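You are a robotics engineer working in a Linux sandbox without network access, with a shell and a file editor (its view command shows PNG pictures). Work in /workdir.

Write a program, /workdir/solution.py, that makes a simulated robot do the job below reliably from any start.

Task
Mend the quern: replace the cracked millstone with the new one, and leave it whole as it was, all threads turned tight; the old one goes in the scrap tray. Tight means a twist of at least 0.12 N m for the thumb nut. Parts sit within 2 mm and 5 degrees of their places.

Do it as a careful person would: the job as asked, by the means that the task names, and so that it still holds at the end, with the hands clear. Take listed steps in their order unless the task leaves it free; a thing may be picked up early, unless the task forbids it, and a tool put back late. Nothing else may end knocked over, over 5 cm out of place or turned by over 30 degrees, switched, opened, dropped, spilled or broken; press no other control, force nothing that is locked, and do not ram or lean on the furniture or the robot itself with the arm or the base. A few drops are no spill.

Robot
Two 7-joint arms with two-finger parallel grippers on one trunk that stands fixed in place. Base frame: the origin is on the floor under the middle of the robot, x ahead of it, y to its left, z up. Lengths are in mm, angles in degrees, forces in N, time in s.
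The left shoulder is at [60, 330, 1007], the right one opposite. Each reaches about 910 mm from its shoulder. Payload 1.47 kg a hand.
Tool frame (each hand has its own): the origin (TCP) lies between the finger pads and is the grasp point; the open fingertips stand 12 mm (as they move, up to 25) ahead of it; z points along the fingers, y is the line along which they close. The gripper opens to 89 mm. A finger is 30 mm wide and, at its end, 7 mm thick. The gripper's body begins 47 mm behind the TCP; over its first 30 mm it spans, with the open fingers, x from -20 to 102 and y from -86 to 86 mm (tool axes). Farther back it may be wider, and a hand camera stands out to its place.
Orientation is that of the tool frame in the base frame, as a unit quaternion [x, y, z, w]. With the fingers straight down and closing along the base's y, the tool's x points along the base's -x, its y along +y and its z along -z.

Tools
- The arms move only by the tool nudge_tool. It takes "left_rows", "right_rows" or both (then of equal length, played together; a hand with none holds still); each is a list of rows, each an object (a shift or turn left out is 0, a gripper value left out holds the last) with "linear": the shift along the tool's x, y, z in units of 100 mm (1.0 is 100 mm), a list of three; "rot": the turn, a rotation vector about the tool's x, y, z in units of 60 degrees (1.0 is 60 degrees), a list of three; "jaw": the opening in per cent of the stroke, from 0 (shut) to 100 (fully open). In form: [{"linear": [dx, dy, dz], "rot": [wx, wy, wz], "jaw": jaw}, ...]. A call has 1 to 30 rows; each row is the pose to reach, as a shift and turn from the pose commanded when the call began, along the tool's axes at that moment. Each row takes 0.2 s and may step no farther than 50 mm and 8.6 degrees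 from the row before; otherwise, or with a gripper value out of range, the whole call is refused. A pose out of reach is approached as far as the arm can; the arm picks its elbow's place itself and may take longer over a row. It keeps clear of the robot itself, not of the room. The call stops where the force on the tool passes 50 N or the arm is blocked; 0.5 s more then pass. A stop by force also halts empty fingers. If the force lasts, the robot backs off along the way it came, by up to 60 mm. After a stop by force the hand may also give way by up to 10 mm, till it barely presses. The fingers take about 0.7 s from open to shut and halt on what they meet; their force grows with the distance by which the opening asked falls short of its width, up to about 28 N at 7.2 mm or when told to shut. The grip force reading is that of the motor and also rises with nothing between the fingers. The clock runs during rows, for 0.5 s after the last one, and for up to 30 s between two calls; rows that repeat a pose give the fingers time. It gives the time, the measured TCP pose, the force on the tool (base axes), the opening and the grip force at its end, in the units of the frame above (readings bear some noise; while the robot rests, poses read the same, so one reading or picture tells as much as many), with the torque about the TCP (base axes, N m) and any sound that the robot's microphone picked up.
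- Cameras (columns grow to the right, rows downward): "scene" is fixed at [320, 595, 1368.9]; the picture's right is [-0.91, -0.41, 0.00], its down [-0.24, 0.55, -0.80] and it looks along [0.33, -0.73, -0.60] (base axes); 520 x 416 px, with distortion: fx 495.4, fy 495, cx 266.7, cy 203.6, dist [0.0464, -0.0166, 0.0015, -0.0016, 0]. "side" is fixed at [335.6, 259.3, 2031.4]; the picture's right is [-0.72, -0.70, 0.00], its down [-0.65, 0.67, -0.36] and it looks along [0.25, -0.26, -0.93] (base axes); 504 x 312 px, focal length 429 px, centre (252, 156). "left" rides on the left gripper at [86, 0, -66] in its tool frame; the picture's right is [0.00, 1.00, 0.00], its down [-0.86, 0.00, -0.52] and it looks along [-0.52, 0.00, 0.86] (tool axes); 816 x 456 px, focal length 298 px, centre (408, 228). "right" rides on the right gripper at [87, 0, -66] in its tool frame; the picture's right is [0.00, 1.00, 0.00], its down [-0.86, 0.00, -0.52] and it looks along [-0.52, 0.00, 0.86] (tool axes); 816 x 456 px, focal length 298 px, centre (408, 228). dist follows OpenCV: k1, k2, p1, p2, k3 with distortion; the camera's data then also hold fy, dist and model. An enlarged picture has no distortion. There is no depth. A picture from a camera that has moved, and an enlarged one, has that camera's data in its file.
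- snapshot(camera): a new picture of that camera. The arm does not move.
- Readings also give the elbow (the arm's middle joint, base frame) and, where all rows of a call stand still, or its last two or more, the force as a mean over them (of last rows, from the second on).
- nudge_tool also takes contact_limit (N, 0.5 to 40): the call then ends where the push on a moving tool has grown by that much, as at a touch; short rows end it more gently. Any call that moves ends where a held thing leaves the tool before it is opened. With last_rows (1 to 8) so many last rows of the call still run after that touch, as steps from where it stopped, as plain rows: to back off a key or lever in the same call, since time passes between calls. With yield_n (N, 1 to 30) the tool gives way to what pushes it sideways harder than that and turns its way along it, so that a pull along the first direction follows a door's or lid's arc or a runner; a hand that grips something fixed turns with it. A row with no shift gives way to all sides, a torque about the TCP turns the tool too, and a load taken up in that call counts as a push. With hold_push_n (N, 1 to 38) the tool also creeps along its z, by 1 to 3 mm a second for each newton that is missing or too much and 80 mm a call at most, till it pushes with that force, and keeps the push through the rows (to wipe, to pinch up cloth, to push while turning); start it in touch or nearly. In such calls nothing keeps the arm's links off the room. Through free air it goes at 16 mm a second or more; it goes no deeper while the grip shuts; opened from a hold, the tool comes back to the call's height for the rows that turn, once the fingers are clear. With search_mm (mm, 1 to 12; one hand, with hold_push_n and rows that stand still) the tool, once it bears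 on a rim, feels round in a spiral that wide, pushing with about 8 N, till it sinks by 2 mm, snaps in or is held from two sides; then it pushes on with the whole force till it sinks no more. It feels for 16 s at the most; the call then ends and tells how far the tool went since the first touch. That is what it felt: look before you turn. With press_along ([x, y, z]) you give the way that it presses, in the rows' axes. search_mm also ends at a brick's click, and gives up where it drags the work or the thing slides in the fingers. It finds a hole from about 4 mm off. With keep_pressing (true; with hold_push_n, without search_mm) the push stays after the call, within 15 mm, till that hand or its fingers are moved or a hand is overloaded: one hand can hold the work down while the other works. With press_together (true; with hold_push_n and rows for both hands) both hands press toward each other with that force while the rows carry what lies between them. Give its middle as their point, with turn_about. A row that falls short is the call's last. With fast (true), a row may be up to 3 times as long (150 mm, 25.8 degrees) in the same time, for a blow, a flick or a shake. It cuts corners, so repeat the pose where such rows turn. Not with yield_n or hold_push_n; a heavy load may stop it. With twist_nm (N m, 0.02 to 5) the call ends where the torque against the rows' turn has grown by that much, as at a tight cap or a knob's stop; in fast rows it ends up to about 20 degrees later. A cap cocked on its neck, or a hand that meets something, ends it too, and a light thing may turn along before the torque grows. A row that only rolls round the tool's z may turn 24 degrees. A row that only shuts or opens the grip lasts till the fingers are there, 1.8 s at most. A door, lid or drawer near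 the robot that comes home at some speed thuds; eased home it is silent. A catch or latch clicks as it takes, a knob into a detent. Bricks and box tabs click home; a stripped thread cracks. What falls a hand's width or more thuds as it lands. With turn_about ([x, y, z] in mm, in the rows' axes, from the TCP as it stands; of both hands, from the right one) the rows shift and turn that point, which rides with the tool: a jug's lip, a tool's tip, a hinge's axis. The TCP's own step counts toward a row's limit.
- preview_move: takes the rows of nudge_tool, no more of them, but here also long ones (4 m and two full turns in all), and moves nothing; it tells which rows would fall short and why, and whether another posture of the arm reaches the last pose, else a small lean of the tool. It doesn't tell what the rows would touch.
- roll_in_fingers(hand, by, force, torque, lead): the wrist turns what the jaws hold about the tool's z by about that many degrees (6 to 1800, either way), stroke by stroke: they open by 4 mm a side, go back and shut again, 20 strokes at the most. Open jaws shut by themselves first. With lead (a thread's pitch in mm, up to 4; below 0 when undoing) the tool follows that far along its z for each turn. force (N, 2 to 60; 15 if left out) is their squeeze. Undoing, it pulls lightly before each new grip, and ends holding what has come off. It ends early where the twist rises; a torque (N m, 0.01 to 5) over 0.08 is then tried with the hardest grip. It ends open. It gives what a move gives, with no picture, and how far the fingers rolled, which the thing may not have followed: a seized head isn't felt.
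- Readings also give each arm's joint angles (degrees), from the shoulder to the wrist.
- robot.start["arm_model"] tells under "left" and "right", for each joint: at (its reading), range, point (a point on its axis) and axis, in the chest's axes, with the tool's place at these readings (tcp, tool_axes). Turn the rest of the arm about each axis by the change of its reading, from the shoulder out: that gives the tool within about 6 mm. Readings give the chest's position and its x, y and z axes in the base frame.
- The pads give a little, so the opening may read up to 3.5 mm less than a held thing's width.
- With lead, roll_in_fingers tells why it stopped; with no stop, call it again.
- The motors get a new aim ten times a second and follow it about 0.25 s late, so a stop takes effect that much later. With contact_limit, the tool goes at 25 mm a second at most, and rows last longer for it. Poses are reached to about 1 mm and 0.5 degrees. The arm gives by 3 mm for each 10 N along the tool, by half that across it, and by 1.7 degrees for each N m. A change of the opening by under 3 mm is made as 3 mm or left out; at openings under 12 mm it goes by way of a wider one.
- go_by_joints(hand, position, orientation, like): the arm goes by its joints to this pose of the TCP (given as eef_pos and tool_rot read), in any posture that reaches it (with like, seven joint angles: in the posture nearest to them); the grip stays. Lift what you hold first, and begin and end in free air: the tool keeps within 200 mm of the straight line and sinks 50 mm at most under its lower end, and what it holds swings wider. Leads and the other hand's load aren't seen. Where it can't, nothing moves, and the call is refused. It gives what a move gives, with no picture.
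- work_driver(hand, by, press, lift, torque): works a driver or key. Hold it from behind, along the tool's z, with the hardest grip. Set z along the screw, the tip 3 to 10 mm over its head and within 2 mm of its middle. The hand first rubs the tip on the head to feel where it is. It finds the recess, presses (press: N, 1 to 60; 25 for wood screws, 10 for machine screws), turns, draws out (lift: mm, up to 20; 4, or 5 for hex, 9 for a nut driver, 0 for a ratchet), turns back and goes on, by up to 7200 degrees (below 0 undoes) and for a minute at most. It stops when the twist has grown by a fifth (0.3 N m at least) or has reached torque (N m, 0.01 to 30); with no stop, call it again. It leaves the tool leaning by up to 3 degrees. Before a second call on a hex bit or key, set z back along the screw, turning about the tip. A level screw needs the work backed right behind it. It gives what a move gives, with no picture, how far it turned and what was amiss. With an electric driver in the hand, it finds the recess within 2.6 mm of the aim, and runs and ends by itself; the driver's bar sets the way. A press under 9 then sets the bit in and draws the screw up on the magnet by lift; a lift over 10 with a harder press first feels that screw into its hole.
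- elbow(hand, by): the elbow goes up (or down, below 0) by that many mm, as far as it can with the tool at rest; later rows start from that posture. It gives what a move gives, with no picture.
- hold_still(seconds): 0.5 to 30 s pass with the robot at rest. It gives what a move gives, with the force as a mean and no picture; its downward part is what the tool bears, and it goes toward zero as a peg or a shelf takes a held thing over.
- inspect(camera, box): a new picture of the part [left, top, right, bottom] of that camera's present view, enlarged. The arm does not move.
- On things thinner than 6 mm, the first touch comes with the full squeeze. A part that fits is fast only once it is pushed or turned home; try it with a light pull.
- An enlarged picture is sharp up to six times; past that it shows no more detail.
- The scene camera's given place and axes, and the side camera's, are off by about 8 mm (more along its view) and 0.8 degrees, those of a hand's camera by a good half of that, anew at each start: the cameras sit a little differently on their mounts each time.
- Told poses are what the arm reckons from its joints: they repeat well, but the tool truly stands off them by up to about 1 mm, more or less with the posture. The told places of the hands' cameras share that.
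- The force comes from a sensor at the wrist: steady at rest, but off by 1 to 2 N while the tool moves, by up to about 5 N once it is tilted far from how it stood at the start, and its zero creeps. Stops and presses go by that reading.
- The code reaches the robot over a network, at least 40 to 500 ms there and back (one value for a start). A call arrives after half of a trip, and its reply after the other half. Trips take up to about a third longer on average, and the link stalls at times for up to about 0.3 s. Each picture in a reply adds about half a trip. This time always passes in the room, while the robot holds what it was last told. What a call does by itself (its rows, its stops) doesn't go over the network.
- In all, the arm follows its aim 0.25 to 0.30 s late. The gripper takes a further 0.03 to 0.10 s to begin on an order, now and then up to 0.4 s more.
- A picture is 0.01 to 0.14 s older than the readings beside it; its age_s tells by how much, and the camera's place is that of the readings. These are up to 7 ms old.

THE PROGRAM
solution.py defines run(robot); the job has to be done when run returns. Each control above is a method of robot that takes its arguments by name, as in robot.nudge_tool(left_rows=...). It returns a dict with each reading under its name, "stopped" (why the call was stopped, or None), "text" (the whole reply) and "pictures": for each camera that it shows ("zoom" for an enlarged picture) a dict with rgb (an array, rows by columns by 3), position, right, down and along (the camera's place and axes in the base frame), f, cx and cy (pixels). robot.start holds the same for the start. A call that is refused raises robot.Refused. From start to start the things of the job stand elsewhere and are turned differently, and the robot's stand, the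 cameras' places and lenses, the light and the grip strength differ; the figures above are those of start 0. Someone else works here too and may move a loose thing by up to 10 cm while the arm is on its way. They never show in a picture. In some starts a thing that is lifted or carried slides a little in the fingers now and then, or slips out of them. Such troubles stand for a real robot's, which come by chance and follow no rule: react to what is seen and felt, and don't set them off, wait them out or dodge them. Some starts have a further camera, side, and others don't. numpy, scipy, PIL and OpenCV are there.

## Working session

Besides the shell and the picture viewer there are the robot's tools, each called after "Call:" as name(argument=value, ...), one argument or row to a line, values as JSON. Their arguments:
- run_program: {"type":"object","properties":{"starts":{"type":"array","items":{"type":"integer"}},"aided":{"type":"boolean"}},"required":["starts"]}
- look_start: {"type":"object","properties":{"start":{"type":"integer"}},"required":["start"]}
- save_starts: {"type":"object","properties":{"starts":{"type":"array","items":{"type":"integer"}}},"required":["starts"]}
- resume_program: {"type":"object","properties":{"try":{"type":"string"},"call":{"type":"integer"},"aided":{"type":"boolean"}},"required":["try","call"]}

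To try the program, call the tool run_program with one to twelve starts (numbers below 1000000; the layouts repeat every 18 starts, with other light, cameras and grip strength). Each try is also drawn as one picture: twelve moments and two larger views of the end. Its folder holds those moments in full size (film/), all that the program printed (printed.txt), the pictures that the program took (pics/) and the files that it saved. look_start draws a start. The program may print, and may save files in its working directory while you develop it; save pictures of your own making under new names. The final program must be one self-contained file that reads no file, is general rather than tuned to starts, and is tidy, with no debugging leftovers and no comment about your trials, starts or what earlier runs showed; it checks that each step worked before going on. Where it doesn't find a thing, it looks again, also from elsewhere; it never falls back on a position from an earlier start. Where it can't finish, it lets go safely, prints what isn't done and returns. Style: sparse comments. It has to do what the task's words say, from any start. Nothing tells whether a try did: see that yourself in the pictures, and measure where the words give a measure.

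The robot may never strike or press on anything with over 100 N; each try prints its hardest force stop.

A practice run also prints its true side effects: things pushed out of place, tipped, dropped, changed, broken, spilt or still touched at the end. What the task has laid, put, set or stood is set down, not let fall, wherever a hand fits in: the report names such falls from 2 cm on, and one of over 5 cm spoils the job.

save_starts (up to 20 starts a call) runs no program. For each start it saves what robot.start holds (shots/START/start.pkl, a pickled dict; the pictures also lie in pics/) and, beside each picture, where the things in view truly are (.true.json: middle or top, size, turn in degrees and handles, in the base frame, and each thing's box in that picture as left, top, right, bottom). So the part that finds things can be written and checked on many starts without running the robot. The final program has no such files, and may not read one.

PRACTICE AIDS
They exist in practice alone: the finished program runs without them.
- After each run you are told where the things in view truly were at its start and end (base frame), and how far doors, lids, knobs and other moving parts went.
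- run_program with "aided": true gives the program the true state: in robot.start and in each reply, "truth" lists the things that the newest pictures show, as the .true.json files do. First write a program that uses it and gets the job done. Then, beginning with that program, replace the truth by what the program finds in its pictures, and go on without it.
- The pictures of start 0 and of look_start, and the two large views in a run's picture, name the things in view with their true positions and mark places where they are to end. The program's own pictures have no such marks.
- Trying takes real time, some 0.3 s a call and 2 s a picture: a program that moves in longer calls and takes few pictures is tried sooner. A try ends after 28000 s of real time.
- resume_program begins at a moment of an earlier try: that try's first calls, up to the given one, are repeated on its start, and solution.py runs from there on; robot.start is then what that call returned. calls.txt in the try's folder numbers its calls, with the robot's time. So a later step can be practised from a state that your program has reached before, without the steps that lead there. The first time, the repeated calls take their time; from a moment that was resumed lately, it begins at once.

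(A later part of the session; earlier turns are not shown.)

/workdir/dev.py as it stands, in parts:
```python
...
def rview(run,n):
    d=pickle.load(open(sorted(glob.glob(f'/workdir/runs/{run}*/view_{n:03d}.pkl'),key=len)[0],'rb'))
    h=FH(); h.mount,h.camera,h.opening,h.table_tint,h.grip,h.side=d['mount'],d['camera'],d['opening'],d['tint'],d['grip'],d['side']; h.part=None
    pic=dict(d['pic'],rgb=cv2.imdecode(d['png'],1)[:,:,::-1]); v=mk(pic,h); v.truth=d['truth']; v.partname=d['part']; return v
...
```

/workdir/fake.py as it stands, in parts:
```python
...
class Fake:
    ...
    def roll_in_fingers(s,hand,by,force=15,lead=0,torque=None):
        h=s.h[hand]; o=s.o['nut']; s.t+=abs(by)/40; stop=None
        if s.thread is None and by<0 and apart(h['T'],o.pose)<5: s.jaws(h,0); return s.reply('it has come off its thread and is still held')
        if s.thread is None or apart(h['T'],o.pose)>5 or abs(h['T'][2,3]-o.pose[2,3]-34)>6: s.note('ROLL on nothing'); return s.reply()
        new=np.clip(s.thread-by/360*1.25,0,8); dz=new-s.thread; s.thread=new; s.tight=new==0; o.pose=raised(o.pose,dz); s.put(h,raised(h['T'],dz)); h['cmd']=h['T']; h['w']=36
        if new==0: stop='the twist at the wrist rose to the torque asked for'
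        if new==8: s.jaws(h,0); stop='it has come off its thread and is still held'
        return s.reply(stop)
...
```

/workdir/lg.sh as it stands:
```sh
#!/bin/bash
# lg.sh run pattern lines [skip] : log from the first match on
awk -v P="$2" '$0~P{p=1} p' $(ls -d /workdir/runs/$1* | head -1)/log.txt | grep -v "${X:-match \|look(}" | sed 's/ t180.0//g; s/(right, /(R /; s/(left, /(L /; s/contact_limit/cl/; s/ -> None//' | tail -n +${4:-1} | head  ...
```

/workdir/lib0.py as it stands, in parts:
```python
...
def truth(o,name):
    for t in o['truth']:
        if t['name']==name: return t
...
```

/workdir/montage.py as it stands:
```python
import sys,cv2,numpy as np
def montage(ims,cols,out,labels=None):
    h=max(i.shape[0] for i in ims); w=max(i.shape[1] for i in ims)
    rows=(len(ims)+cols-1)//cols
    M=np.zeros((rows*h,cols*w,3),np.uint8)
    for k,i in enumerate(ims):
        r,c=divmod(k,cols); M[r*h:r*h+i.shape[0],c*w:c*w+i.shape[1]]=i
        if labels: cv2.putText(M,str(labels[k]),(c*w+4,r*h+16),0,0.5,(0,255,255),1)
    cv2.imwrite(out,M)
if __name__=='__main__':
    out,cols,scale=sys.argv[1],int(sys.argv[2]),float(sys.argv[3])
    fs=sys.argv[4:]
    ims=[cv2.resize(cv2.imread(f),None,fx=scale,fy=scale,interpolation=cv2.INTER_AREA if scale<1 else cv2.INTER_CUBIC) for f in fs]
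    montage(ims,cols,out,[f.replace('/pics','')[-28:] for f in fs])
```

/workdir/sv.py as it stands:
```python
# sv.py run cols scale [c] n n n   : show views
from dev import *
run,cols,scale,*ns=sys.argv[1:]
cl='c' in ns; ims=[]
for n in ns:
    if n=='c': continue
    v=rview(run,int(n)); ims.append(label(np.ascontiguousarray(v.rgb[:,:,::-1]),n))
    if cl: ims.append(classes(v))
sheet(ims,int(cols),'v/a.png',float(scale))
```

Call:
run_program(
  starts=[15,22,32,1,2,6,13,17],
  aided=true,
)

```text
start 15: the program ran to its end; ended at 682 s after 181 calls; force stops 0; side effects: none; picture: runs/012_start15/film.png
truly, at the start (base frame, mm): spice quern middle [501.0, -53.0, 794.0], turned -75.0 degrees; new millstone middle [511.0, 144.0, 764.0], turned -128.0 degrees; quern crank middle [507.0, -74.0, 851.0], turned -75.0 degrees; thumb nut middle [501.0, -53.0, 851.0], turned -75.0 degrees; cracked millstone middle [501.0, -53.0, 822.0], turned -75.0 degrees; quern scrap top [533.0, -224.0, 744.0], turned -81.0 degrees; scrap tray middle [533.0, -224.0, 753.0], turned -81.0 degrees; quern parts board middle [555.0, 166.0, 744.0], turned -98.0 degrees; cherry jar middle [490.0, -440.0, 777.0], turned -103.0 degrees
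truly, at the end (base frame, mm): spice quern middle [501.0, -53.0, 794.0], turned -75.0 degrees; new millstone middle [502.0, -53.0, 822.0], turned -75.0 degrees; quern crank middle [508.0, -74.0, 851.0], turned -75.0 degrees; thumb nut middle [501.0, -53.0, 851.0], turned -34.0 degrees; cracked millstone middle [533.0, -221.0, 760.0], turned -75.0 degrees; quern scrap top [533.0, -224.0, 744.0], turned -81.0 degrees; cherry jar middle [490.0, -440.0, 777.0], turned -103.0 degrees; scrap tray middle [533.0, -224.0, 753.0], turned -81.0 degrees; quern parts board middle [555.0, 166.0, 744.0], turned -98.0 degrees
Done: take off the thumb nut.
Done: take off the crank.
Done: put the cracked stone in the scrap tray.
Done: fit the new stone.
Done: fit the crank.
Done: screw the thumb nut tight.
Done: see that the cracked stone is still in the tray.

start 22: the program ran to its end; ended at 810 s after 184 calls; force stops 0; side effects: none; picture: runs/012_start22/film.png
truly, at the start (base frame, mm): spice quern middle [581.0, -29.0, 794.0], turned -92.0 degrees; new millstone middle [609.0, 235.0, 764.0], turned 58.0 degrees; quern crank middle [580.0, -50.0, 851.0], turned -92.0 degrees; thumb nut middle [581.0, -29.0, 851.0], turned -92.0 degrees; cracked millstone middle [581.0, -29.0, 822.0], turned -92.0 degrees; quern scrap top [597.0, -218.0, 744.0], turned -87.0 degrees; quern parts board middle [608.0, 198.0, 744.0], turned -103.0 degrees; scrap tray middle [597.0, -218.0, 753.0], turned -87.0 degrees
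truly, at the end (base frame, mm): spice quern middle [581.0, -28.0, 794.0], turned -92.0 degrees; new millstone middle [581.0, -28.0, 822.0], turned 87.0 degrees; quern crank middle [580.0, -49.0, 851.0], turned -93.0 degrees; thumb nut middle [581.0, -28.0, 851.0], turned 88.0 degrees; cracked millstone middle [597.0, -214.0, 760.0], turned -92.0 degrees; quern scrap top [597.0, -218.0, 744.0], turned -87.0 degrees; cherry jar middle [540.0, -440.0, 777.0], turned -103.0 degrees; scrap tray middle [597.0, -218.0, 753.0], turned -87.0 degrees; quern parts board middle [608.0, 198.0, 744.0], turned -103.0 degrees
Done: take off the thumb nut.
Done: take off the crank.
Done: put the cracked stone in the scrap tray.
Done: fit the new stone.
Done: fit the crank.
Done: screw the thumb nut tight.
Done: see that the cracked stone is still in the tray.

start 32: the program ran to its end; ended at 734 s after 182 calls; force stops 0; side effects: none; picture: runs/012_start32/film.png
truly, at the start (base frame, mm): spice quern middle [585.0, -54.0, 794.0], turned -73.0 degrees; new millstone middle [600.0, 157.0, 764.0], turned -175.0 degrees; quern crank middle [591.0, -74.0, 851.0], turned -73.0 degrees; thumb nut middle [585.0, -54.0, 851.0], turned -73.0 degrees; cracked millstone middle [585.0, -54.0, 822.0], turned -73.0 degrees; quern scrap top [614.0, -255.0, 744.0], turned -77.0 degrees; quern parts board middle [600.0, 218.0, 744.0], turned -52.0 degrees
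truly, at the end (base frame, mm): spice quern middle [585.0, -53.0, 794.0], turned -73.0 degrees; new millstone middle [585.0, -53.0, 822.0], turned 107.0 degrees; quern crank middle [592.0, -74.0, 851.0], turned -73.0 degrees; thumb nut middle [585.0, -53.0, 851.0], turned 71.0 degrees; cracked millstone middle [613.0, -255.0, 760.0], turned -73.0 degrees; quern scrap top [614.0, -255.0, 744.0], turned -77.0 degrees; cherry jar middle [540.0, -440.0, 777.0], turned -103.0 degrees; scrap tray middle [614.0, -255.0, 753.0], turned -77.0 degrees; quern parts board middle [600.0, 218.0, 744.0], turned -52.0 degrees
Done: take off the thumb nut.
Done: take off the crank.
Done: put the cracked stone in the scrap tray.
Done: fit the new stone.
Done: fit the crank.
Done: screw the thumb nut tight.
Done: see that the cracked stone is still in the tray.

start 1: the program ran to its end; ended at 734 s after 199 calls; force stops 0; side effects: none; picture: runs/012_start1/film.png
truly, at the start (base frame, mm): spice quern middle [573.0, 54.0, 794.0], turned -69.0 degrees; new millstone middle [576.0, 294.0, 764.0], turned -165.0 degrees; quern crank middle [581.0, 33.0, 851.0], turned -69.0 degrees; thumb nut middle [573.0, 54.0, 851.0], turned -69.0 degrees; cracked millstone middle [573.0, 54.0, 822.0], turned -69.0 degrees; quern scrap top [580.0, -135.0, 744.0], turned -97.0 degrees; cherry jar middle [540.0, -340.0, 777.0], turned -103.0 degrees; scrap tray middle [580.0, -135.0, 753.0], turned -97.0 degrees; quern parts board middle [633.0, 286.0, 744.0], turned -102.0 degrees
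truly, at the end (base frame, mm): spice quern middle [573.0, 54.0, 794.0], turned -69.0 degrees; new millstone middle [573.0, 54.0, 822.0], turned 111.0 degrees; quern crank middle [581.0, 34.0, 851.0], turned -69.0 degrees; thumb nut middle [573.0, 54.0, 851.0], turned -62.0 degrees; cracked millstone middle [581.0, -132.0, 760.0], turned -74.0 degrees; quern scrap top [580.0, -135.0, 744.0], turned -97.0 degrees; cherry jar middle [540.0, -340.0, 777.0], turned -103.0 degrees; quern parts board middle [633.0, 286.0, 744.0], turned -102.0 degrees
Done: take off the thumb nut.
Done: take off the crank.
Done: put the cracked stone in the scrap tray.
Done: fit the new stone.
Done: fit the crank.
Trying again: the thumb nut isn't where it was.
Done: screw the thumb nut tight.
Done: see that the cracked stone is still in the tray.

start 2: the program ran to its end; ended at 787 s after 196 calls; force stops 0; side effects: none; picture: runs/012_start2/film.png
truly, at the start (base frame, mm): spice quern middle [685.0, -100.0, 794.0], turned -68.0 degrees; new millstone middle [589.0, 202.0, 764.0], turned -102.0 degrees; quern crank middle [693.0, -120.0, 851.0], turned -68.0 degrees; thumb nut middle [685.0, -100.0, 851.0], turned -68.0 degrees; cracked millstone middle [685.0, -100.0, 822.0], turned -68.0 degrees; quern scrap top [623.0, -291.0, 744.0], turned -102.0 degrees; scrap tray middle [623.0, -291.0, 753.0], turned -102.0 degrees; cherry jar middle [540.0, -490.0, 777.0], turned -103.0 degrees; quern parts board middle [663.0, 125.0, 744.0], turned -84.0 degrees
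truly, at the end (base frame, mm): spice quern middle [685.0, -100.0, 794.0], turned -68.0 degrees; new millstone middle [685.0, -100.0, 822.0], turned -68.0 degrees; quern crank middle [693.0, -119.0, 851.0], turned -67.0 degrees; thumb nut middle [685.0, -100.0, 851.0], turned -29.0 degrees; cracked millstone middle [624.0, -289.0, 760.0], turned -72.0 degrees; quern scrap top [623.0, -291.0, 744.0], turned -102.0 degrees; cherry jar middle [540.0, -490.0, 777.0], turned -103.0 degrees; scrap tray middle [623.0, -291.0, 753.0], turned -102.0 degrees
Done: take off the thumb nut.
Done: take off the crank.
Done: put the cracked stone in the scrap tray.
Done: fit the new stone.
Done: fit the crank.
Done: screw the thumb nut tight.
Done: see that the cracked stone is still in the tray.

start 6: the program ran to its end; ended at 779 s after 199 calls; force stops 0; side effects: none; picture: runs/012_start6/film.png
truly, at the start (base frame, mm): spice quern middle [632.0, -99.0, 794.0], turned -108.0 degrees; new millstone middle [566.0, 136.0, 764.0], turned -76.0 degrees; quern crank middle [626.0, -119.0, 851.0], turned -108.0 degrees; thumb nut middle [632.0, -99.0, 851.0], turned -108.0 degrees; cracked millstone middle [632.0, -99.0, 822.0], turned -108.0 degrees; quern scrap top [556.0, -294.0, 744.0], turned -62.0 degrees; cherry jar middle [490.0, -490.0, 777.0], turned -103.0 degrees; scrap tray middle [556.0, -294.0, 753.0], turned -62.0 degrees; quern parts board middle [568.0, 114.0, 744.0], turned -94.0 degrees
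truly, at the end (base frame, mm): spice quern middle [632.0, -99.0, 794.0], turned -108.0 degrees; new millstone middle [632.0, -99.0, 822.0], turned -109.0 degrees; quern crank middle [625.0, -119.0, 851.0], turned -109.0 degrees; thumb nut middle [632.0, -99.0, 851.0], turned 114.0 degrees; cracked millstone middle [557.0, -294.0, 760.0], turned -108.0 degrees; quern scrap top [556.0, -294.0, 744.0], turned -62.0 degrees; cherry jar middle [490.0, -490.0, 777.0], turned -103.0 degrees; scrap tray middle [556.0, -294.0, 753.0], turned -62.0 degrees
Done: take off the thumb nut.
Done: take off the crank.
Done: put the cracked stone in the scrap tray.
Done: fit the new stone.
Done: fit the crank.
Done: screw the thumb nut tight.
Done: see that the cracked stone is still in the tray.

start 13: the program ran to its end; ended at 714 s after 195 calls; force stops 0; side effects: none; picture: runs/012_start13/film.png
truly, at the start (base frame, mm): spice quern middle [622.0, -107.0, 794.0], turned -96.0 degrees; new millstone middle [623.0, 175.0, 764.0], turned 179.0 degrees; quern crank middle [619.0, -128.0, 851.0], turned -96.0 degrees; thumb nut middle [622.0, -107.0, 851.0], turned -96.0 degrees; cracked millstone middle [622.0, -107.0, 822.0], turned -96.0 degrees; quern scrap top [561.0, -296.0, 744.0], turned -77.0 degrees; quern parts board middle [610.0, 152.0, 744.0], turned -58.0 degrees; scrap tray middle [561.0, -296.0, 753.0], turned -77.0 degrees
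truly, at the end (base frame, mm): spice quern middle [622.0, -107.0, 794.0], turned -96.0 degrees; new millstone middle [621.0, -107.0, 822.0], turned -96.0 degrees; quern crank middle [618.0, -128.0, 851.0], turned -96.0 degrees; thumb nut middle [622.0, -107.0, 851.0], turned 101.0 degrees; cracked millstone middle [561.0, -293.0, 760.0], turned -96.0 degrees; quern scrap top [561.0, -296.0, 744.0], turned -77.0 degrees; cherry jar middle [540.0, -490.0, 777.0], turned -103.0 degrees; scrap tray middle [561.0, -296.0, 753.0], turned -77.0 degrees
Done: take off the thumb nut.
Done: take off the crank.
Done: put the cracked stone in the scrap tray.
Done: fit the new stone.
Done: fit the crank.
Done: screw the thumb nut tight.
Done: see that the cracked stone is still in the tray.

start 17: the program ran to its end; ended at 1395 s after 331 calls; force stops 0; side effects: none; picture: runs/012_start17/film.png
truly, at the start (base frame, mm): spice quern middle [660.0, -3.0, 794.0], turned -105.0 degrees; new millstone middle [672.0, 203.0, 764.0], turned 154.0 degrees; quern crank middle [655.0, -24.0, 851.0], turned -105.0 degrees; thumb nut middle [660.0, -3.0, 851.0], turned -105.0 degrees; cracked millstone middle [660.0, -3.0, 822.0], turned -105.0 degrees; quern scrap top [692.0, -213.0, 744.0], turned -83.0 degrees; cherry jar middle [590.0, -390.0, 777.0], turned -103.0 degrees; quern parts board middle [667.0, 247.0, 744.0], turned -110.0 degrees; scrap tray middle [692.0, -213.0, 753.0], turned -83.0 degrees
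truly, at the end (base frame, mm): spice quern middle [660.0, -3.0, 794.0], turned -105.0 degrees; new millstone middle [661.0, -3.0, 822.0], turned 76.0 degrees; quern crank middle [656.0, -25.0, 851.0], turned -104.0 degrees; thumb nut middle [660.0, -3.0, 851.0], turned 105.0 degrees; cracked millstone middle [692.0, -213.0, 760.0], turned -102.0 degrees; quern scrap top [692.0, -213.0, 744.0], turned -83.0 degrees; cherry jar middle [590.0, -390.0, 777.0], turned -103.0 degrees; quern parts board middle [667.0, 246.0, 744.0], turned -109.0 degrees; scrap tray middle [692.0, -213.0, 753.0], turned -83.0 degrees
Trying again: the thumb nut slipped out of the fingers.
Done: take off the thumb nut.
Done: take off the crank.
Done: put the cracked stone in the scrap tray.
Trying again: the new stone isn't where it was.
Done: fit the new stone.
Trying again: the crank slipped out of the fingers.
Trying again: the crank slipped out of the fingers.
Done: fit the crank.
Done: screw the thumb nut tight.
Done: see that the cracked stone is still in the tray.
```

```bash
cd /workdir; for s in 15 22 32 1 2 6 13 17; do echo "== $s"; grep -E "untwist|roll\(|!!|END" runs/012_start$s/log.txt | sed 's/ t180.0//g; s/(right/(R/; s/(left/(L/; s/the twist at the wrist//' | cut -c1-170; done
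```

```text
== 15
  11.7 #3      untwist(R) -> None at (570.2 -500.5 1040.2 y-59.9 t179.9) w88.8 F[0, 0, 0] j[-25, 12, 8, -137] 
 218.9 #51    roll(R, -1800) ->  at (501.2 -52.7 876.5 y37.6 t179.3) w41.3 F[0, 0, 0] j[-3, 19, 38, -174] 
 296.8 #58    roll(R, -1800) ->  at (501.4 -52.5 879.7 y44.0 t179.4) w41.6 F[0, 0, 0] j[-16, 24, 54, -175] 
 345.3 #66    roll(R, -1800) -> it has come off its thread and is still held at (500.7 -53.1 886.6 y38.8 t179.9) w27.2 F[0, 0, -1] j[-14, 22, 51, -172] 
 582.2 #164 roll(R, 1800, torque=0.20) ->  at (501.1 -52.9 876.7 y58.7 t179.7) w41.3 F[0, 1, 0] j[34, 16, -2, 153] 
 663.8 #171 roll(R, 1800, torque=0.20) ->  rose to the torque asked for at (501.1 -53.0 874.1 y-170.5 t179.2) w42.4 F[0, 0, 0] j[21, 16, 12, 25] 
 681.8 #181 END cpu 42 rss 282
== 22
 239.1 #51    roll(R, -1800) ->  at (581.0 -28.3 876.3 y2.7 t179.1) w41.3 F[-1, 1, 0] j[14, 32, 21, -144] 
 319.9 #58    roll(R, -1800) ->  at (580.8 -28.2 879.9 y32.7 t179.0) w41.6 F[-1, 0, 0] j[1, 36, 38, -167] 
 399.8 #65    roll(R, -1800) -> it has come off its thread and is still held at (581.6 -28.5 888.0 y28.2 t179.5) w27.2 F[0, 1, -1] j[-1, 36, 40, -163] 
 708.2 #166 roll(R, 1800, torque=0.20) ->  at (581.4 -28.7 878.4 y27.2 t179.3) w41.3 F[-1, 1, 0] j[46, 31, -20, 175] 
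 785.8 #174 roll(R, 1800, torque=0.20) ->  rose to the torque asked for at (581.0 -27.6 875.5 y103.6 t179.6) w42.2 F[-1, 1, 0] j[36, 31, -7, 104] 
 810.1 #184 END cpu 43 rss 282
== 32
 220.0 #51    roll(R, -1800) ->  at (585.2 -52.1 877.1 y-2.6 t179.2) w42.1 F[0, 0, 0] j[13, 30, 19, -142] 
 298.5 #58    roll(R, -1800) ->  at (584.8 -52.5 879.5 y27.1 t179.4) w41.6 F[0, 0, -1] j[-1, 33, 36, -165] 
 361.7 #65    roll(R, -1800) -> it has come off its thread and is still held at (585.0 -52.2 886.5 y32.9 t179.6) w27.6 F[0, 0, -2] j[-4, 34, 41, -170] 
 636.2 #164 roll(R, 1800, torque=0.20) ->  at (584.8 -52.4 878.9 y20.2 t179.0) w42.1 F[0, 0, -1] j[54, 32, -32, 175] 
 711.8 #172 roll(R, 1800, torque=0.20) ->  rose to the torque asked for at (585.0 -51.8 875.2 y115.2 t179.3) w41.2 F[0, 0, -1] j[35, 30, -8, 90] 
 734.1 #182 END cpu 44 rss 282
== 1
  10.8 #3      untwist(R) -> None at (570.2 -500.9 1027.8 y-59.7 t179.9) w88.8 F[0, 0, 0] j[-24, 12, 7, -138] 
 219.7 #54    roll(R, -1800) ->  at (573.2 52.9 877.1 y31.5 t179.4) w41.9 F[0, 0, 0] j[11, 44, 38, -160] 
 297.2 #61    roll(R, -1800) ->  at (574.1 53.3 880.3 y30.3 t179.4) w41.3 F[0, 0, 0] j[10, 44, 39, -158] 
 358.2 #68    roll(R, -1800) -> it has come off its thread and is still held at (573.8 52.5 887.7 y27.7 t179.5) w27.5 F[0, 0, -1] j[10, 44, 39, -156] 
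 507.6 #150      !! Again the thumb nut isn't where it was 
 634.5 #182 roll(R, 1800, torque=0.20) ->  at (573.9 53.4 878.0 y49.5 t179.9) w41.3 F[0, 0, 0] j[49, 40, -18, 160] 
 716.5 #189 roll(R, 1800, torque=0.20) ->  rose to the torque asked for at (573.8 53.2 874.7 y-151.4) w41.9 F[0, 0, 0] j[29, 39, 10, 12] 
 733.7 #199 END cpu 45 rss 278
== 2
  12.1 #3      untwist(R) -> None at (569.6 -499.5 1032.2 y-59.9 t179.7) w88.8 F[0, 0, 0] j[-25, 11, 8, -137] 
 238.4 #53    roll(R, -1800) ->  at (685.1 -99.9 878.1 y7.1 t179.3) w41.2 F[0, 0, 0] j[2, 48, 30, -156] 
 316.4 #60    roll(R, -1800) ->  at (684.5 -99.9 880.7 y7.2 t179.2) w41.2 F[0, 0, 0] j[2, 48, 32, -155] 
 392.9 #67    roll(R, -1800) -> it has come off its thread and is still held at (684.6 -99.9 887.9 y8.1 t179.5) w26.8 F[0, 0, -1] j[1, 48, 32, -156] 
 688.9 #178 roll(R, 1800, torque=0.20) ->  at (684.7 -99.9 876.1 y29.7 t179.1) w40.8 F[0, 0, 0] j[33, 48, -22, 162] 
 763.8 #186 roll(R, 1800, torque=0.20) ->  rose to the torque asked for at (684.5 -99.3 874.5 y106.0 t179.6) w42.4 F[0, 0, 0] j[26, 45, -10, 90] 
 786.3 #196 END cpu 44 rss 276
== 6
  18.0 #5      untwist(R) -> None at (570.1 -500.1 1035.8 y-60.0 t179.7) w88.7 F[0, 0, 0] j[-26, 12, 8, -137] 
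 233.9 #54    roll(R, -1800) ->  at (632.0 -98.2 877.7 y17.4 t179.4) w41.2 F[0, 0, 0] j[-4, 39, 36, -161] 
 312.3 #61    roll(R, -1800) ->  at (632.6 -98.5 880.6 y21.7 t179.7) w41.6 F[0, 0, 0] j[-6, 39, 38, -165] 
 384.0 #68    roll(R, -1800) -> it has come off its thread and is still held at (632.4 -98.8 886.5 y18.3 t179.7) w27.5 F[0, 0, -1] j[-6, 38, 38, -162] 
 682.7 #181 roll(R, 1800, torque=0.20) ->  at (632.5 -98.2 875.5 y29.1 t179.2) w41.2 F[1, 0, 0] j[40, 35, -23, 165] 
 757.2 #189 roll(R, 1800, torque=0.20) ->  rose to the torque asked for at (632.5 -98.0 875.2 y97.7 t179.7) w41.2 F[0, 0, 0] j[30, 34, -10, 100] 
 778.6 #199 END cpu 44 rss 281
== 13
 213.7 #51    roll(R, -1800) ->  at (621.2 -106.3 877.4 y-10.6 t179.1) w41.2 F[1, 0, 0] j[9, 32, 16, -141] 
 288.9 #58    roll(R, -1800) ->  at (621.6 -106.8 879.2 y8.5 t179.8) w41.6 F[1, 0, -1] j[-4, 34, 32, -155] 
 348.1 #65    roll(R, -1800) -> it has come off its thread and is still held at (620.9 -106.7 886.7 y19.9 t179.3) w26.8 F[0, 0, -1] j[-6, 35, 37, -164] 
 621.4 #177 roll(R, 1800, torque=0.20) ->  at (621.7 -106.8 877.6 y19.7 t179.1) w42.0 F[0, 0, -1] j[39, 33, -22, 174] 
 695.1 #185 roll(R, 1800, torque=0.20) ->  rose to the torque asked for at (621.6 -106.5 873.7 y114.7) w41.2 F[0, 0, -1] j[27, 31, -7, 84] 
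 714.2 #195 END cpu 43 rss 278
== 17
  11.9 #3      untwist(R) -> None at (569.9 -500.2 1024.4 y-59.8 t179.6) w88.9 F[0, 0, 0] j[-25, 12, 8, -137] 
 237.4 #54    roll(R, -1800) ->  at (660.5 -2.9 876.1 y15.2 t179.7) w42.1 F[0, 0, 0] j[13, 53, 30, -156] 
 316.9 #61    roll(R, -1800) ->  at (660.2 -3.0 879.1 y15.2 t179.3) w42.1 F[0, 1, 0] j[13, 54, 31, -156] 
 395.1 #68    roll(R, -1800) -> it has come off its thread and is still held at (660.2 -3.2 886.2 y16.9 t179.8) w28.1 F[0, 0, 0] j[13, 54, 32, -158] 
 398.8 #71       !! Again the thumb nut slipped out of the fingers 
 506.2 #87    roll(R, -1800) ->  at (660.3 -2.9 883.0 y-134.1 t179.2) w41.0 F[-1, 0, 1] j[24, 49, 9, -14] 
 579.3 #94    roll(R, -1800) -> it has come off its thread and is still held at (659.4 -3.4 887.4 y-84.0) w27.7 F[0, 0, 0] j[20, 50, 16, -62] 
 702.2 #152       !! Again the new stone isn't where it was 
 786.2 #189      !! Again the crank slipped out of the fingers 
 834.8 #210      !! Again the crank slipped out of the fingers 
1298.0 #314 roll(R, 1800, torque=0.20) ->  at (660.5 -3.0 875.3 y45.3 t179.0) w41.0 F[-1, 0, 1] j[38, 52, -19, 156] 
1372.8 #321 roll(R, 1800, torque=0.20) ->  rose to the torque asked for at (659.9 -2.5 873.5 y108.7 t179.5) w42.1 F[-1, 0, 1] j[33, 50, -9, 96] 
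1394.9 #331 END cpu 454 rss 283
```

View /workdir/runs/012_start17/film.png

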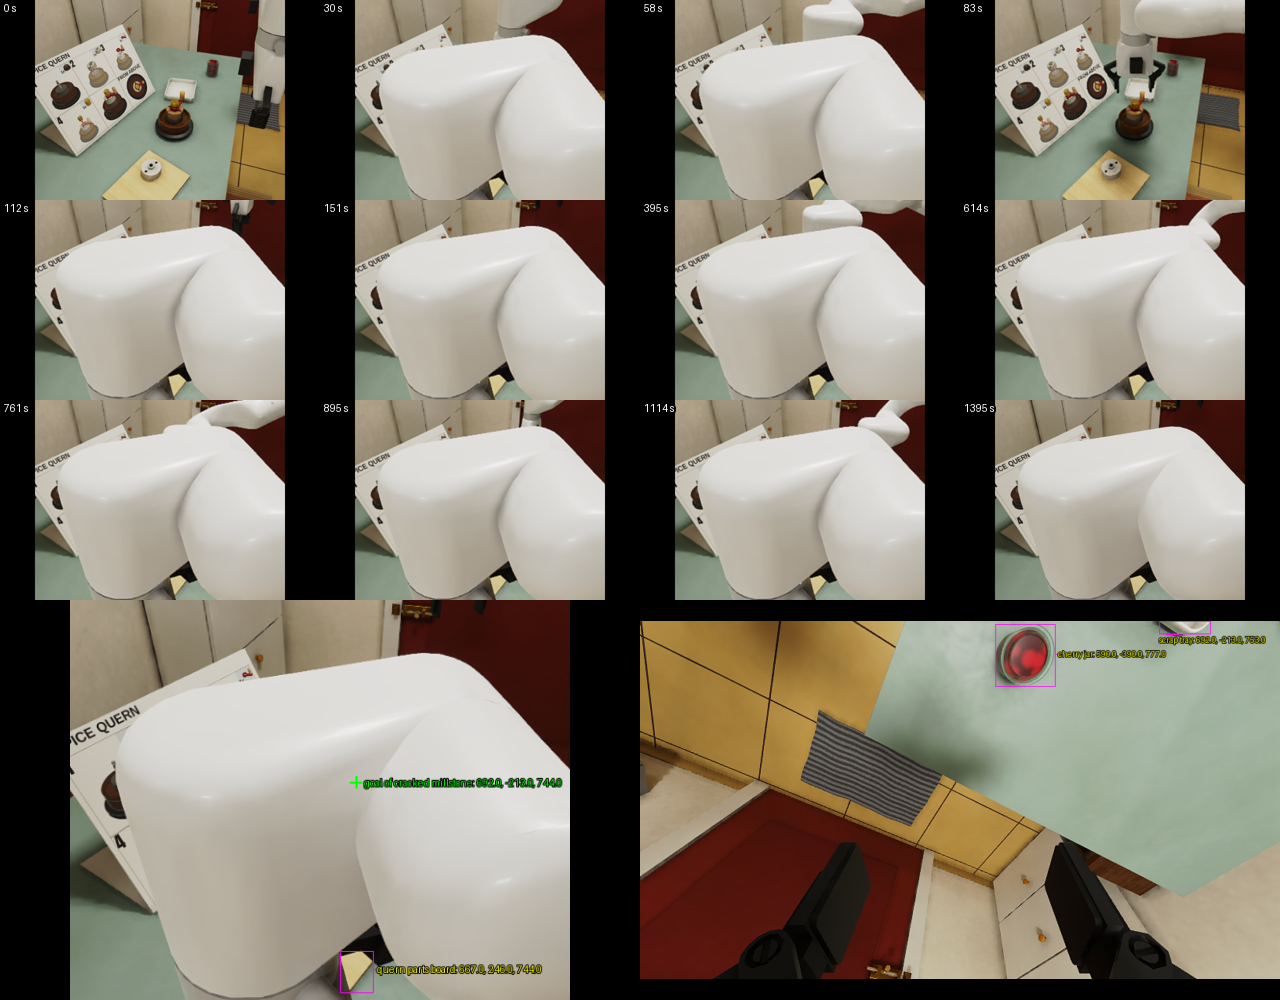

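```bash
cd /workdir && W=190 ./lg.sh 012_start17 "395.1" 42 | cut -c1-190; echo ......; W=200 X="zzz" ./lg.sh 012_start17 "^ 69[0-9]" 14; echo .....;  W=200 X="zzz" ./lg.sh 012_start1/ "^ 50[0-9]" 16
```

```text
 395.1 #68       stop: it has come off its thread and is still held
 395.1 #68        roll_in_fingers fingers rolled: -840.0
 395.1 #68    roll(R -1800) -> it has come off its thread and is still held at (660.2 -3.2 886.2 y16.9 t179.8) w28.1 F[0, 0, 0] j[13, 54, 32, -158] 
 395.1 #68   put_aside(R right)
 395.1 #68    free_spots(thumb nut, [right]) -> array(150, 3)  
 395.1 #69    plan_rest(R array(150, 3), 0.11, 16.91) -> [[595.0, -110.0, 739.9], 336.91]  
 395.1 #69    set_down(R [595.0, -110.0, 739.9], 336.91, 0.11)
 395.1 #69     travel(R (595.0 -109.6 787.9 y-23.1 t179.9))
 397.0 #70         stop: stopped in row 3 (right hand): the held thing left the tool; the commanded pose is now the measured one
 398.8 #71       !! Again the thumb nut slipped out of the fingers 
 398.8 #71  find(thumb nut)
 398.8 #71   survey(0)
 398.8 #71    travel(R (500.1 -234.0 1049.9 y-10.0 t170.0), 88.70)
 402.9 #72     move(R [(500.1 -234.0 1049.9 y-10.0 t170.0) of 12], 37, 88.70) -> False at (499.8 -234.2 1049.6 y-9.8 t170.2) w88.9 F[0, 1, 1] j[-20, 2, 32, -159] 
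 402.9 #73    travel(R (457.2 117.7 1049.9 y-10.0 t170.0), 88.70)
 407.1 #74     move(R [(457.2 117.7 1049.9 y-10.0 t170.0) of 13], 37, 88.70) -> False at (457.4 117.7 1050.0 y-10.0 t169.8) w88.9 F[0, 0, 0] j[23, 38, 40, -114] 
 407.1 #75    travel(R (601.8 18.5 1049.9 y-90.0 t170.0), 88.70)
 411.4 #76     move(R [(601.8 18.5 1049.9 y-90.0 t170.0) of 14], 37, 88.70) -> False at (601.9 18.7 1050.4 y-90.0 t169.9) w88.9 F[0, 1, 0] j[15, 34, 25, -54] 
 411.4 #77    survey -> [view25 of 3] 
 411.4 #77   patches thumb nut [[660.0, -4.0, 865.0], [788.0, -68.0, 745.0], [724.0, -36.0, 805.0], [748.0, 80.0, 765.0]]
 411.4 #77   examine(thumb nut, [660.0, -4.0, 864.9], 0)
 411.4 #77    travel(R (644.5 -12.4 935.9 y-30.0), 88.70)
 416.6 #78     move(R [(644.5 -12.4 935.9 y-30.0) of 13], 37, 88.70) -> False at (644.9 -13.0 935.9 y-30.2 t179.9) w88.9 F[0, 1, 0] j[12, 46, 29, -112] 
 416.6 #79    travel(R (644.5 -12.4 935.9 y-120.0), 88.70)
 421.2 #80     move(R [(644.5 -12.4 935.9 y-120.0) of 15], 37, 88.70) -> False at (644.8 -12.1 936.4 y-119.9 t179.9) w88.9 F[-1, 0, 0] j[21, 44, 14, -27] 
 421.2 #81    patches thumb nut [[660.0, -4.0, 865.0]]
 421.2 #81    recognise([view26, view27], thumb nut, [660.0, -4.0, 864.9], [[shape, (660.1 -4.0 829.9 y-105.1 t0.0)] of 5], 739.92) -> [(660.1 -3.8 846.6 y16.4 t0.2), 0.82]  cpu 7.9
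 421.2 #81    possible(thumb nut, (660.1 -3.8 846.6 y16.4 t0.2)) -> True  
 421.2 #81  fetch(thumb nut, right, hold=False)
 421.2 #81   unscrew()
 421.2 #81    surround_nut()
 421.2 #81     approach(R thumb nut, wish=<lambda>)
 421.2 #82      plan_grasp(R thumb nut, True, <lambda>) -> [(660.0 -3.8 880.4 y-118.6), 27]  
 421.2 #82      travel(R (660.0 -3.8 920.4 y-118.6), 41)
 432.4 #83       move(R [(660.0 -3.8 920.4 y-118.6) of 4], 37, 41) -> False at (659.7 -3.6 920.5 y-118.9 t179.9) w40.7 F[-1, 0, 0] j[22, 50, 13, -28] 
 432.4 #84      confirm(view28, quern)
 432.4 #84       confirm (659.9 -3.9 739.9 y-105.1 t0.0) T[@432 [660.0, -3.0, 794.0] foot 740.0 y-105.0 t0]
 432.4 #84      confirm(view28, thumb nut)
 432.4 #84       confirm (660.0 -3.7 846.9 y16.0 t0.2) T[@432 [660.0, -3.0, 859.0] foot 847.0 y-104.0 t0]
 434.4 #85      move(R [(660.0 -3.7 920.4 y-118.6)], opening=41) -> False at (659.7 -3.7 920.6 y-118.4 t179.9) w40.7 F[-1, 0, 0] j[22, 50, 14, -29] 
 438.3 #86       move(R [(660.0 -3.7 880.7 y-118.6)], 3, cl=5) -> False at (659.9 -4.2 881.1 y-118.4 t179.9) w40.7 F[0, 0, 0] j[21, 50, 13, -28] 
 438.3 #86      feel(R (660.0 -3.7 880.7 y-118.6), 5, step=3) -> 0.00 at (659.9 -4.2 881.1 y-118.4 t179.9) w40.7 F[0, 0, 0] j[21, 50, 13, -28] 
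......
 690.7 #148       set_jaws(L 72.00) at (567.5 99.8 766.0 y34.1) w72.4 F[0, 1, 0] j[47, 36, -25, -136] 
 690.7 #148    pick(R new stone, True, <lambda>)
 690.7 #148     approach(R new stone, True, <lambda>)
 695.8 #149       move(L [(570.0 500.0 1029.9 y60.0) of 17], 37, None) -> False at (567.8 500.3 1030.1 y59.9 t179.9) w72.4 F[0, 1, 0] j[24, 16, -50, -148] 
 695.8 #150      plan_grasp(R new stone, True, <lambda>) -> [(566.9 99.0 765.1 y-40.7), 58]  
 695.8 #150      travel(R (566.9 99.0 805.1 y-40.7), 72)
 702.2 #151       move(R [(566.9 99.0 805.1 y-40.7) of 21], 37, 72) -> False at (567.3 98.6 803.7 y-40.9 t179.8) w72.0 F[-1, 0, 0] j[23, 52, 27, -87] 
 702.2 #152      look(R [566.9, 99.0, 754.9], 65) -> view39  
 702.2 #152      confirm(view39, new stone)
 702.2 #152       match [view39] (578.5 89.6 739.9 y153.4 t0.0) 0.07
 702.2 #152       !! Again the new stone isn't where it was 
 702.2 #152 find(new stone)
 702.2 #152  survey(0)
 702.2 #152   travel(R (500.0 -233.7 1049.9 y-10.0 t170.0), 88.70)
.....awk: fatal: cannot open file `/workdir/runs/012_start1/calls.txt/log.txt' for reading: Not a directory
```

```bash
cd /workdir && W=175 X="match \|look(\|move(\|travel(" ./lg.sh 012_start17 "STEP fit_crank" 110
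```

```text
 766.0 #179 ==== STEP fit_crank [('right', [1.33, 1.15, -2.74, -0.84, -0.06, -0.1]), ('left', [-3.49, 4.27, -0.55, -0.08, 0.13, 0.01])]
 766.0 #179 mount(new stone, -104.75)
 766.0 #179  look_down_at(new stone)
 768.6 #181   confirm(view48, quern)
 768.6 #181    confirm (660.2 -4.2 739.9 y-105.0 t0.0) T[@769 [660.0, -3.0, 794.0] foot 740.0 y-105.0 t0]
 768.6 #181   confirm(view48, new stone)
 768.6 #181    confirm (660.5 -4.0 805.4 y75.7 t0.2) T[@769 [661.0, -3.0, 822.0] foot 806.0 y76.0 t0]
 768.6 #181 mount(crank, -104.26)
 768.6 #181  slide_on(crank, -104.26)
 768.6 #181   fetch(crank, right, <lambda>)
 768.6 #181    pick(R crank, True, <lambda>)
 768.6 #181     approach(R crank, True, <lambda>)
 768.6 #182      plan_grasp(R crank, True, <lambda>) -> [(551.3 -163.7 765.9 y-104.6), 33]  
 774.8 #184      confirm(view49, crank)
 774.8 #184       confirm (551.7 -164.9 739.9 y-105.0 t0.0) T[@775 [547.0, -185.0, 761.0] foot 740.0 y-105.0 t0]
 780.7 #186      feel(R (551.7 -164.9 765.9 y-104.6), 5, step=3) -> 0.00 at (551.8 -164.5 765.6 y-105.0 t179.9) w47.2 F[-1, 0, 0] j[9, 27, 10, -51] 
 780.7 #186      approach -> 33 
 782.5 #187     set_jaws(R 0) at (551.8 -164.4 765.8 y-105.0 t179.9) w33.8 F[-1, 0, 1] j[9, 27, 10, -51] 
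 782.5 #187     pick -> True 
 782.5 #187   line_up(crank, -104.26)
 784.4 #188        stop: stopped in row 4 (right hand): the held thing left the tool; the commanded pose is now the measured one
 786.2 #189      !! Again the crank slipped out of the fingers 
 786.2 #189 find(crank)
 786.2 #189  survey(0)
 800.7 #195   survey -> [view52 of 3] 
 800.7 #195  patches crank [[553.0, -166.0, 745.0], [596.0, -450.0, 775.0], [307.0, -629.0, 775.0], [634.0, -497.0, 745.0]]
 800.7 #195  examine(crank, [553.2, -165.8, 744.9], 0)
 811.0 #199   patches crank [[553.0, -166.0, 745.0]]
 811.0 #199   recognise([view53, view54], crank, [553.2, -165.8, 744.9], [[shape, (595.0 -109.4 739.9 y88.3 t0.0)] of 5], 739.92) -> [(551.9 -163.8 740.6 y-104.6 t0.4), 0.72] 
 811.0 #199   possible(crank, (551.9 -163.8 740.6 y-104.6 t0.4)) -> True  
 811.0 #199 mount(new stone, -104.75)
 811.0 #199  look_down_at(new stone)
 816.4 #201   confirm(view55, quern)
 816.4 #201    confirm (660.0 -4.0 739.9 y-105.0 t0.0) T[@816 [660.0, -3.0, 794.0] foot 740.0 y-105.0 t0]
 816.4 #201   confirm(view55, new stone)
 816.4 #201    confirm (660.4 -4.0 806.3 y75.8 t0.4) T[@816 [661.0, -3.0, 822.0] foot 806.0 y76.0 t0]
 816.4 #201 mount(crank, -104.16)
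 816.4 #201  slide_on(crank, -104.16)
 816.4 #201   fetch(crank, right, <lambda>)
 816.4 #201    pick(R crank, True, <lambda>)
 816.4 #201     approach(R crank, True, <lambda>)
 816.4 #202      plan_grasp(R crank, True, <lambda>) -> [(551.9 -163.8 765.9 y-104.6), 33]  
 821.3 #204      confirm(view56, crank)
 821.3 #204       confirm (551.9 -164.0 739.9 y-104.6 t0.0) T[@821 [547.0, -184.0, 761.0] foot 740.0 y-105.0 t0]
 827.1 #206      feel(R (551.9 -164.0 765.9 y-104.6), 5, step=3) -> 0.00 at (552.8 -164.7 765.5 y-104.6 t179.8) w47.5 F[0, 0, 0] j[14, 27, 4, -55] 
 827.1 #206      approach -> 33 
 828.9 #207     set_jaws(R 0) at (552.4 -163.9 765.9 y-104.5 t179.8) w33.8 F[0, 0, 0] j[15, 27, 4, -54] 
 828.9 #207     pick -> True 
 828.9 #207   line_up(crank, -104.16)
 833.0 #209        stop: stopped in row 9 (right hand): the held thing left the tool; the commanded pose is now the measured one
 834.8 #210      !! Again the crank slipped out of the fingers 
 834.8 #210 find(crank)
 834.8 #210  survey(0)
 848.9 #216   survey -> [view59 of 3] 
 848.9 #216  patches crank [[596.0, -450.0, 775.0], [634.0, -497.0, 745.0], [311.0, -625.0, 775.0], [553.0, -633.0, 775.0]]
 848.9 #216  examine(crank, [595.8, -450.5, 774.9], 0)
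 860.0 #220   patches crank [[574.0, -408.0, 767.0]]
 860.0 #220   recognise([view60, view61], crank, [574.5, -408.0, 766.9], [[shape, (595.0 -109.4 739.9 y88.3 t0.0)] of 5], 739.92) -> [(585.7 -416.4 772.5 y-94.6 t91.0), 0.32] 
 860.0 #220   recognise([view60, view61], crank, [595.8, -450.5, 774.9], [[shape, (595.0 -109.4 739.9 y88.3 t0.0)] of 5], 739.92) -> [(590.3 -443.8 772.2 y141.5 t88.8), 0.18] 
 860.0 #220  examine(crank, [634.0, -497.2, 744.9], 0)
 899.8 #224   patches crank []
 899.8 #224   recognise([view62, view63], crank, [634.0, -497.2, 744.9], [[shape, (595.0 -109.4 739.9 y88.3 t0.0)] of 5], 739.92) -> [(637.5 -487.9 740.8 y69.3 t59.3), 0.08]  
 899.8 #224  survey(1)
 951.5 #232   survey -> [view66 of 3] 
 951.5 #232  patches crank [[481.0, -582.0, 755.0], [579.0, -421.0, 765.0], [434.0, -527.0, 765.0], [434.0, -557.0, 745.0]]
 951.5 #232  examine(crank, [481.0, -582.2, 754.9], 1)
 969.0 #238   patches crank []
 969.0 #238   recognise([view67, view68], crank, [481.0, -582.2, 754.9], [[shape, (595.0 -109.4 739.9 y88.3 t0.0)] of 5], 739.92) -> [(483.9 -588.0 754.6 y-137.4 t114.9), 0.34
 969.0 #238  examine(crank, [578.8, -420.8, 764.9], 1)
1008.7 #242   patches crank [[579.0, -378.0, 793.0]]
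1008.7 #242   recognise([view69, view70], crank, [578.8, -378.2, 792.9], [[shape, (595.0 -109.4 739.9 y88.3 t0.0)] of 5], 739.92) -> [(574.8 -385.6 785.6 y-11.2 t91.3), 0.38] 
1008.7 #242   recognise([view69, view70], crank, [578.8, -420.8, 764.9], [[shape, (595.0 -109.4 739.9 y88.3 t0.0)] of 5], 739.92) -> [(588.8 -428.0 767.2 y100.9 t70.5), 0.31] 
1008.7 #242  survey(2)
1058.2 #249   survey -> [view73 of 3] 
1058.2 #249  patches crank [[562.0, -123.0, 765.0], [630.0, -701.0, 745.0], [566.0, -455.0, 755.0], [532.0, -701.0, 745.0]]
1058.2 #249  examine(crank, [561.8, -123.2, 764.9], 2)
1071.4 #254   patches crank [[562.0, -123.0, 757.0]]
1071.4 #254   recognise([view74, view75], crank, [561.8, -123.2, 756.9], [[shape, (595.0 -109.4 739.9 y88.3 t0.0)] of 5], 739.92) -> [(564.0 -123.1 757.1 y174.8 t90.0), 0.68] 
1071.4 #254   possible(crank, (564.0 -123.1 757.1 y174.8 t90.0)) -> True  
1071.4 #254 mount(new stone, -104.75)
1071.4 #254  look_down_at(new stone)
1104.6 #256   confirm(view76, quern)
1104.6 #256    confirm (660.2 -3.7 739.9 y-105.1 t0.0) T[@1105 [660.0, -3.0, 794.0] foot 740.0 y-105.0 t0]
1104.6 #256   confirm(view76, new stone)
1104.6 #256    confirm (660.6 -3.7 806.2 y75.8 t0.3) T[@1105 [661.0, -3.0, 822.0] foot 806.0 y76.0 t0]
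1104.6 #256 mount(crank, -104.17)
1104.6 #256  slide_on(crank, -104.17)
1104.6 #256   fetch(crank, right, <lambda>)
1104.6 #256    pick(R crank, False, <lambda>)
1104.6 #256     approach(R crank, False, <lambda>)
1104.6 #257      plan_grasp(R crank, False, <lambda>) -> [(532.7 -168.7 766.4 y-5.2), 17]  cpu 0.6
1112.2 #259      confirm(view77, crank)
1112.2 #259       confirm (563.6 -122.9 757.1 y174.7 t90.0) T[@1112 [541.0, -141.0, 753.0] foot 730.0 y-95.0 t90]
1117.9 #261      feel(R (532.3 -168.6 766.4 y-5.2), 5, step=3) -> 0.00 at (532.6 -169.1 766.2 y-5.0 t179.8) w31.0 F[-1, 0, 1] j[2, 25, 17, -147] 
1117.9 #261      approach -> 17 
1119.4 #262     set_jaws(R 0) at (532.7 -169.0 766.4 y-5.0 t179.9) w16.9 F[-1, 0, 1] j[2, 25, 17, -147] 
1119.4 #262     pick -> True 
1119.4 #262    put_aside(R right)
1119.4 #262     free_spots(crank, [right]) -> array(150, 3)  
1119.4 #263     plan_rest(R array(150, 3), 60.00, -130) -> [[565.0, -245.0, 739.9], -130]  
1119.4 #263     set_down(R [565.0, -245.0, 739.9], -130, 60.00)
1129.6 #267      measure_grip(view78)
1129.6 #267       measure_grip grip (27.3 47.5 -9.7 y179.7 t90.0) sure True part (575.7 -268.3 761.4 y127.4 t30.0) T[@1130 [569.0, -243.0, 778.0] foot 748.0 y131.0 t30]
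1133.4 #268          stop: stopped in row 11 (right hand): the force on the tool changed by as much as was asked; the commanded pose now 
1134.8 #269          stop: stopped in row 2 (right hand): the force on the tool changed by as much as was asked; the commanded pose now l
1134.8 #269      feel(R (542.4 -231.6 766.7 y-130.0 t120.0), 2.50) -> 10.06 at (542.7 -231.8 776.8 y-130.0 t120.0) w16.6 F[0, 0, 1] j[-29, 25, 26, -164] 
1134.8 #269      release(right)
1136.1 #270       set_jaws(R 30.90) at (542.7 -231.8 776.7 y-130.0 t120.0) w31.3 F[0, 0, 0] j[-29, 25, 26, -164] 
1138.2 #271     examine(crank, [575.1, -262.6, 751.7])
1149.8 #275      patches crank [[571.0, -267.0, 748.0]]
```

```bash
cd /workdir && python3 sv.py 012_start17 4 0.45 c 57 58 59 64 65 66 && python3 - <<'E'
from dev import *
for n in (38,39,40,41,42): print(n,{k:v for k,v in rview('012_start17',n).truth.items() if 'new' in k})
E
grep -n "isn't where" -B7 -A22 runs/012_start1/log.txt | grep -v "match\|travel\|move(" | cut -c1-190
```

```text
38 {'new millstone': '@684 [566.0, 99.0, 770.0] foot 754.0 y154.0 t0'}
39 {'new millstone': '@702 [493.0, 116.0, 756.0] foot 740.0 y155.0 t0'}
40 {'new millstone': '@708 [493.0, 116.0, 756.0] foot 740.0 y155.0 t0'}
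41 {'new millstone': '@712 [493.0, 116.0, 756.0] foot 740.0 y155.0 t0'}
42 {'new millstone': '@716 [493.0, 116.0, 756.0] foot 740.0 y155.0 t0'}
435- 503.7 #147    approach(right, thumb nut, True, None)
436- 503.7 #148     plan_grasp(right, thumb nut, True, None) -> [(655.0 -35.5 775.2 y-81.0 t180.0), 28]  
439- 507.6 #150     look(right, [655.0, -35.5, 754.4], 51) -> view37  
440- 507.6 #150     confirm(view37, thumb nut)
442: 507.6 #150      !! Again the thumb nut isn't where it was 
443- 507.6 #150 find(thumb nut)
444- 507.6 #150  survey(0)
447- 512.3 #152   look(right) -> view38  
450- 515.9 #154   look(right) -> view39  
453- 519.7 #156   look(right) -> view40  
456- 519.7 #156   survey -> [view40 of 3] 
457- 519.7 #156  patches thumb nut [[712.0, -36.0, 756.0], [920.0, 52.0, 776.0], [380.0, -124.0, 766.0], [628.0, 12.0, 836.0]]
458- 519.7 #156  examine(thumb nut, [712.0, -36.0, 756.4], 0)
461- 524.6 #158   look(right, [712.0, -36.0, 756.4], 61) -> view41  
464- 528.6 #160   look(right, [712.0, -36.0, 756.4], 61) -> view42  
```

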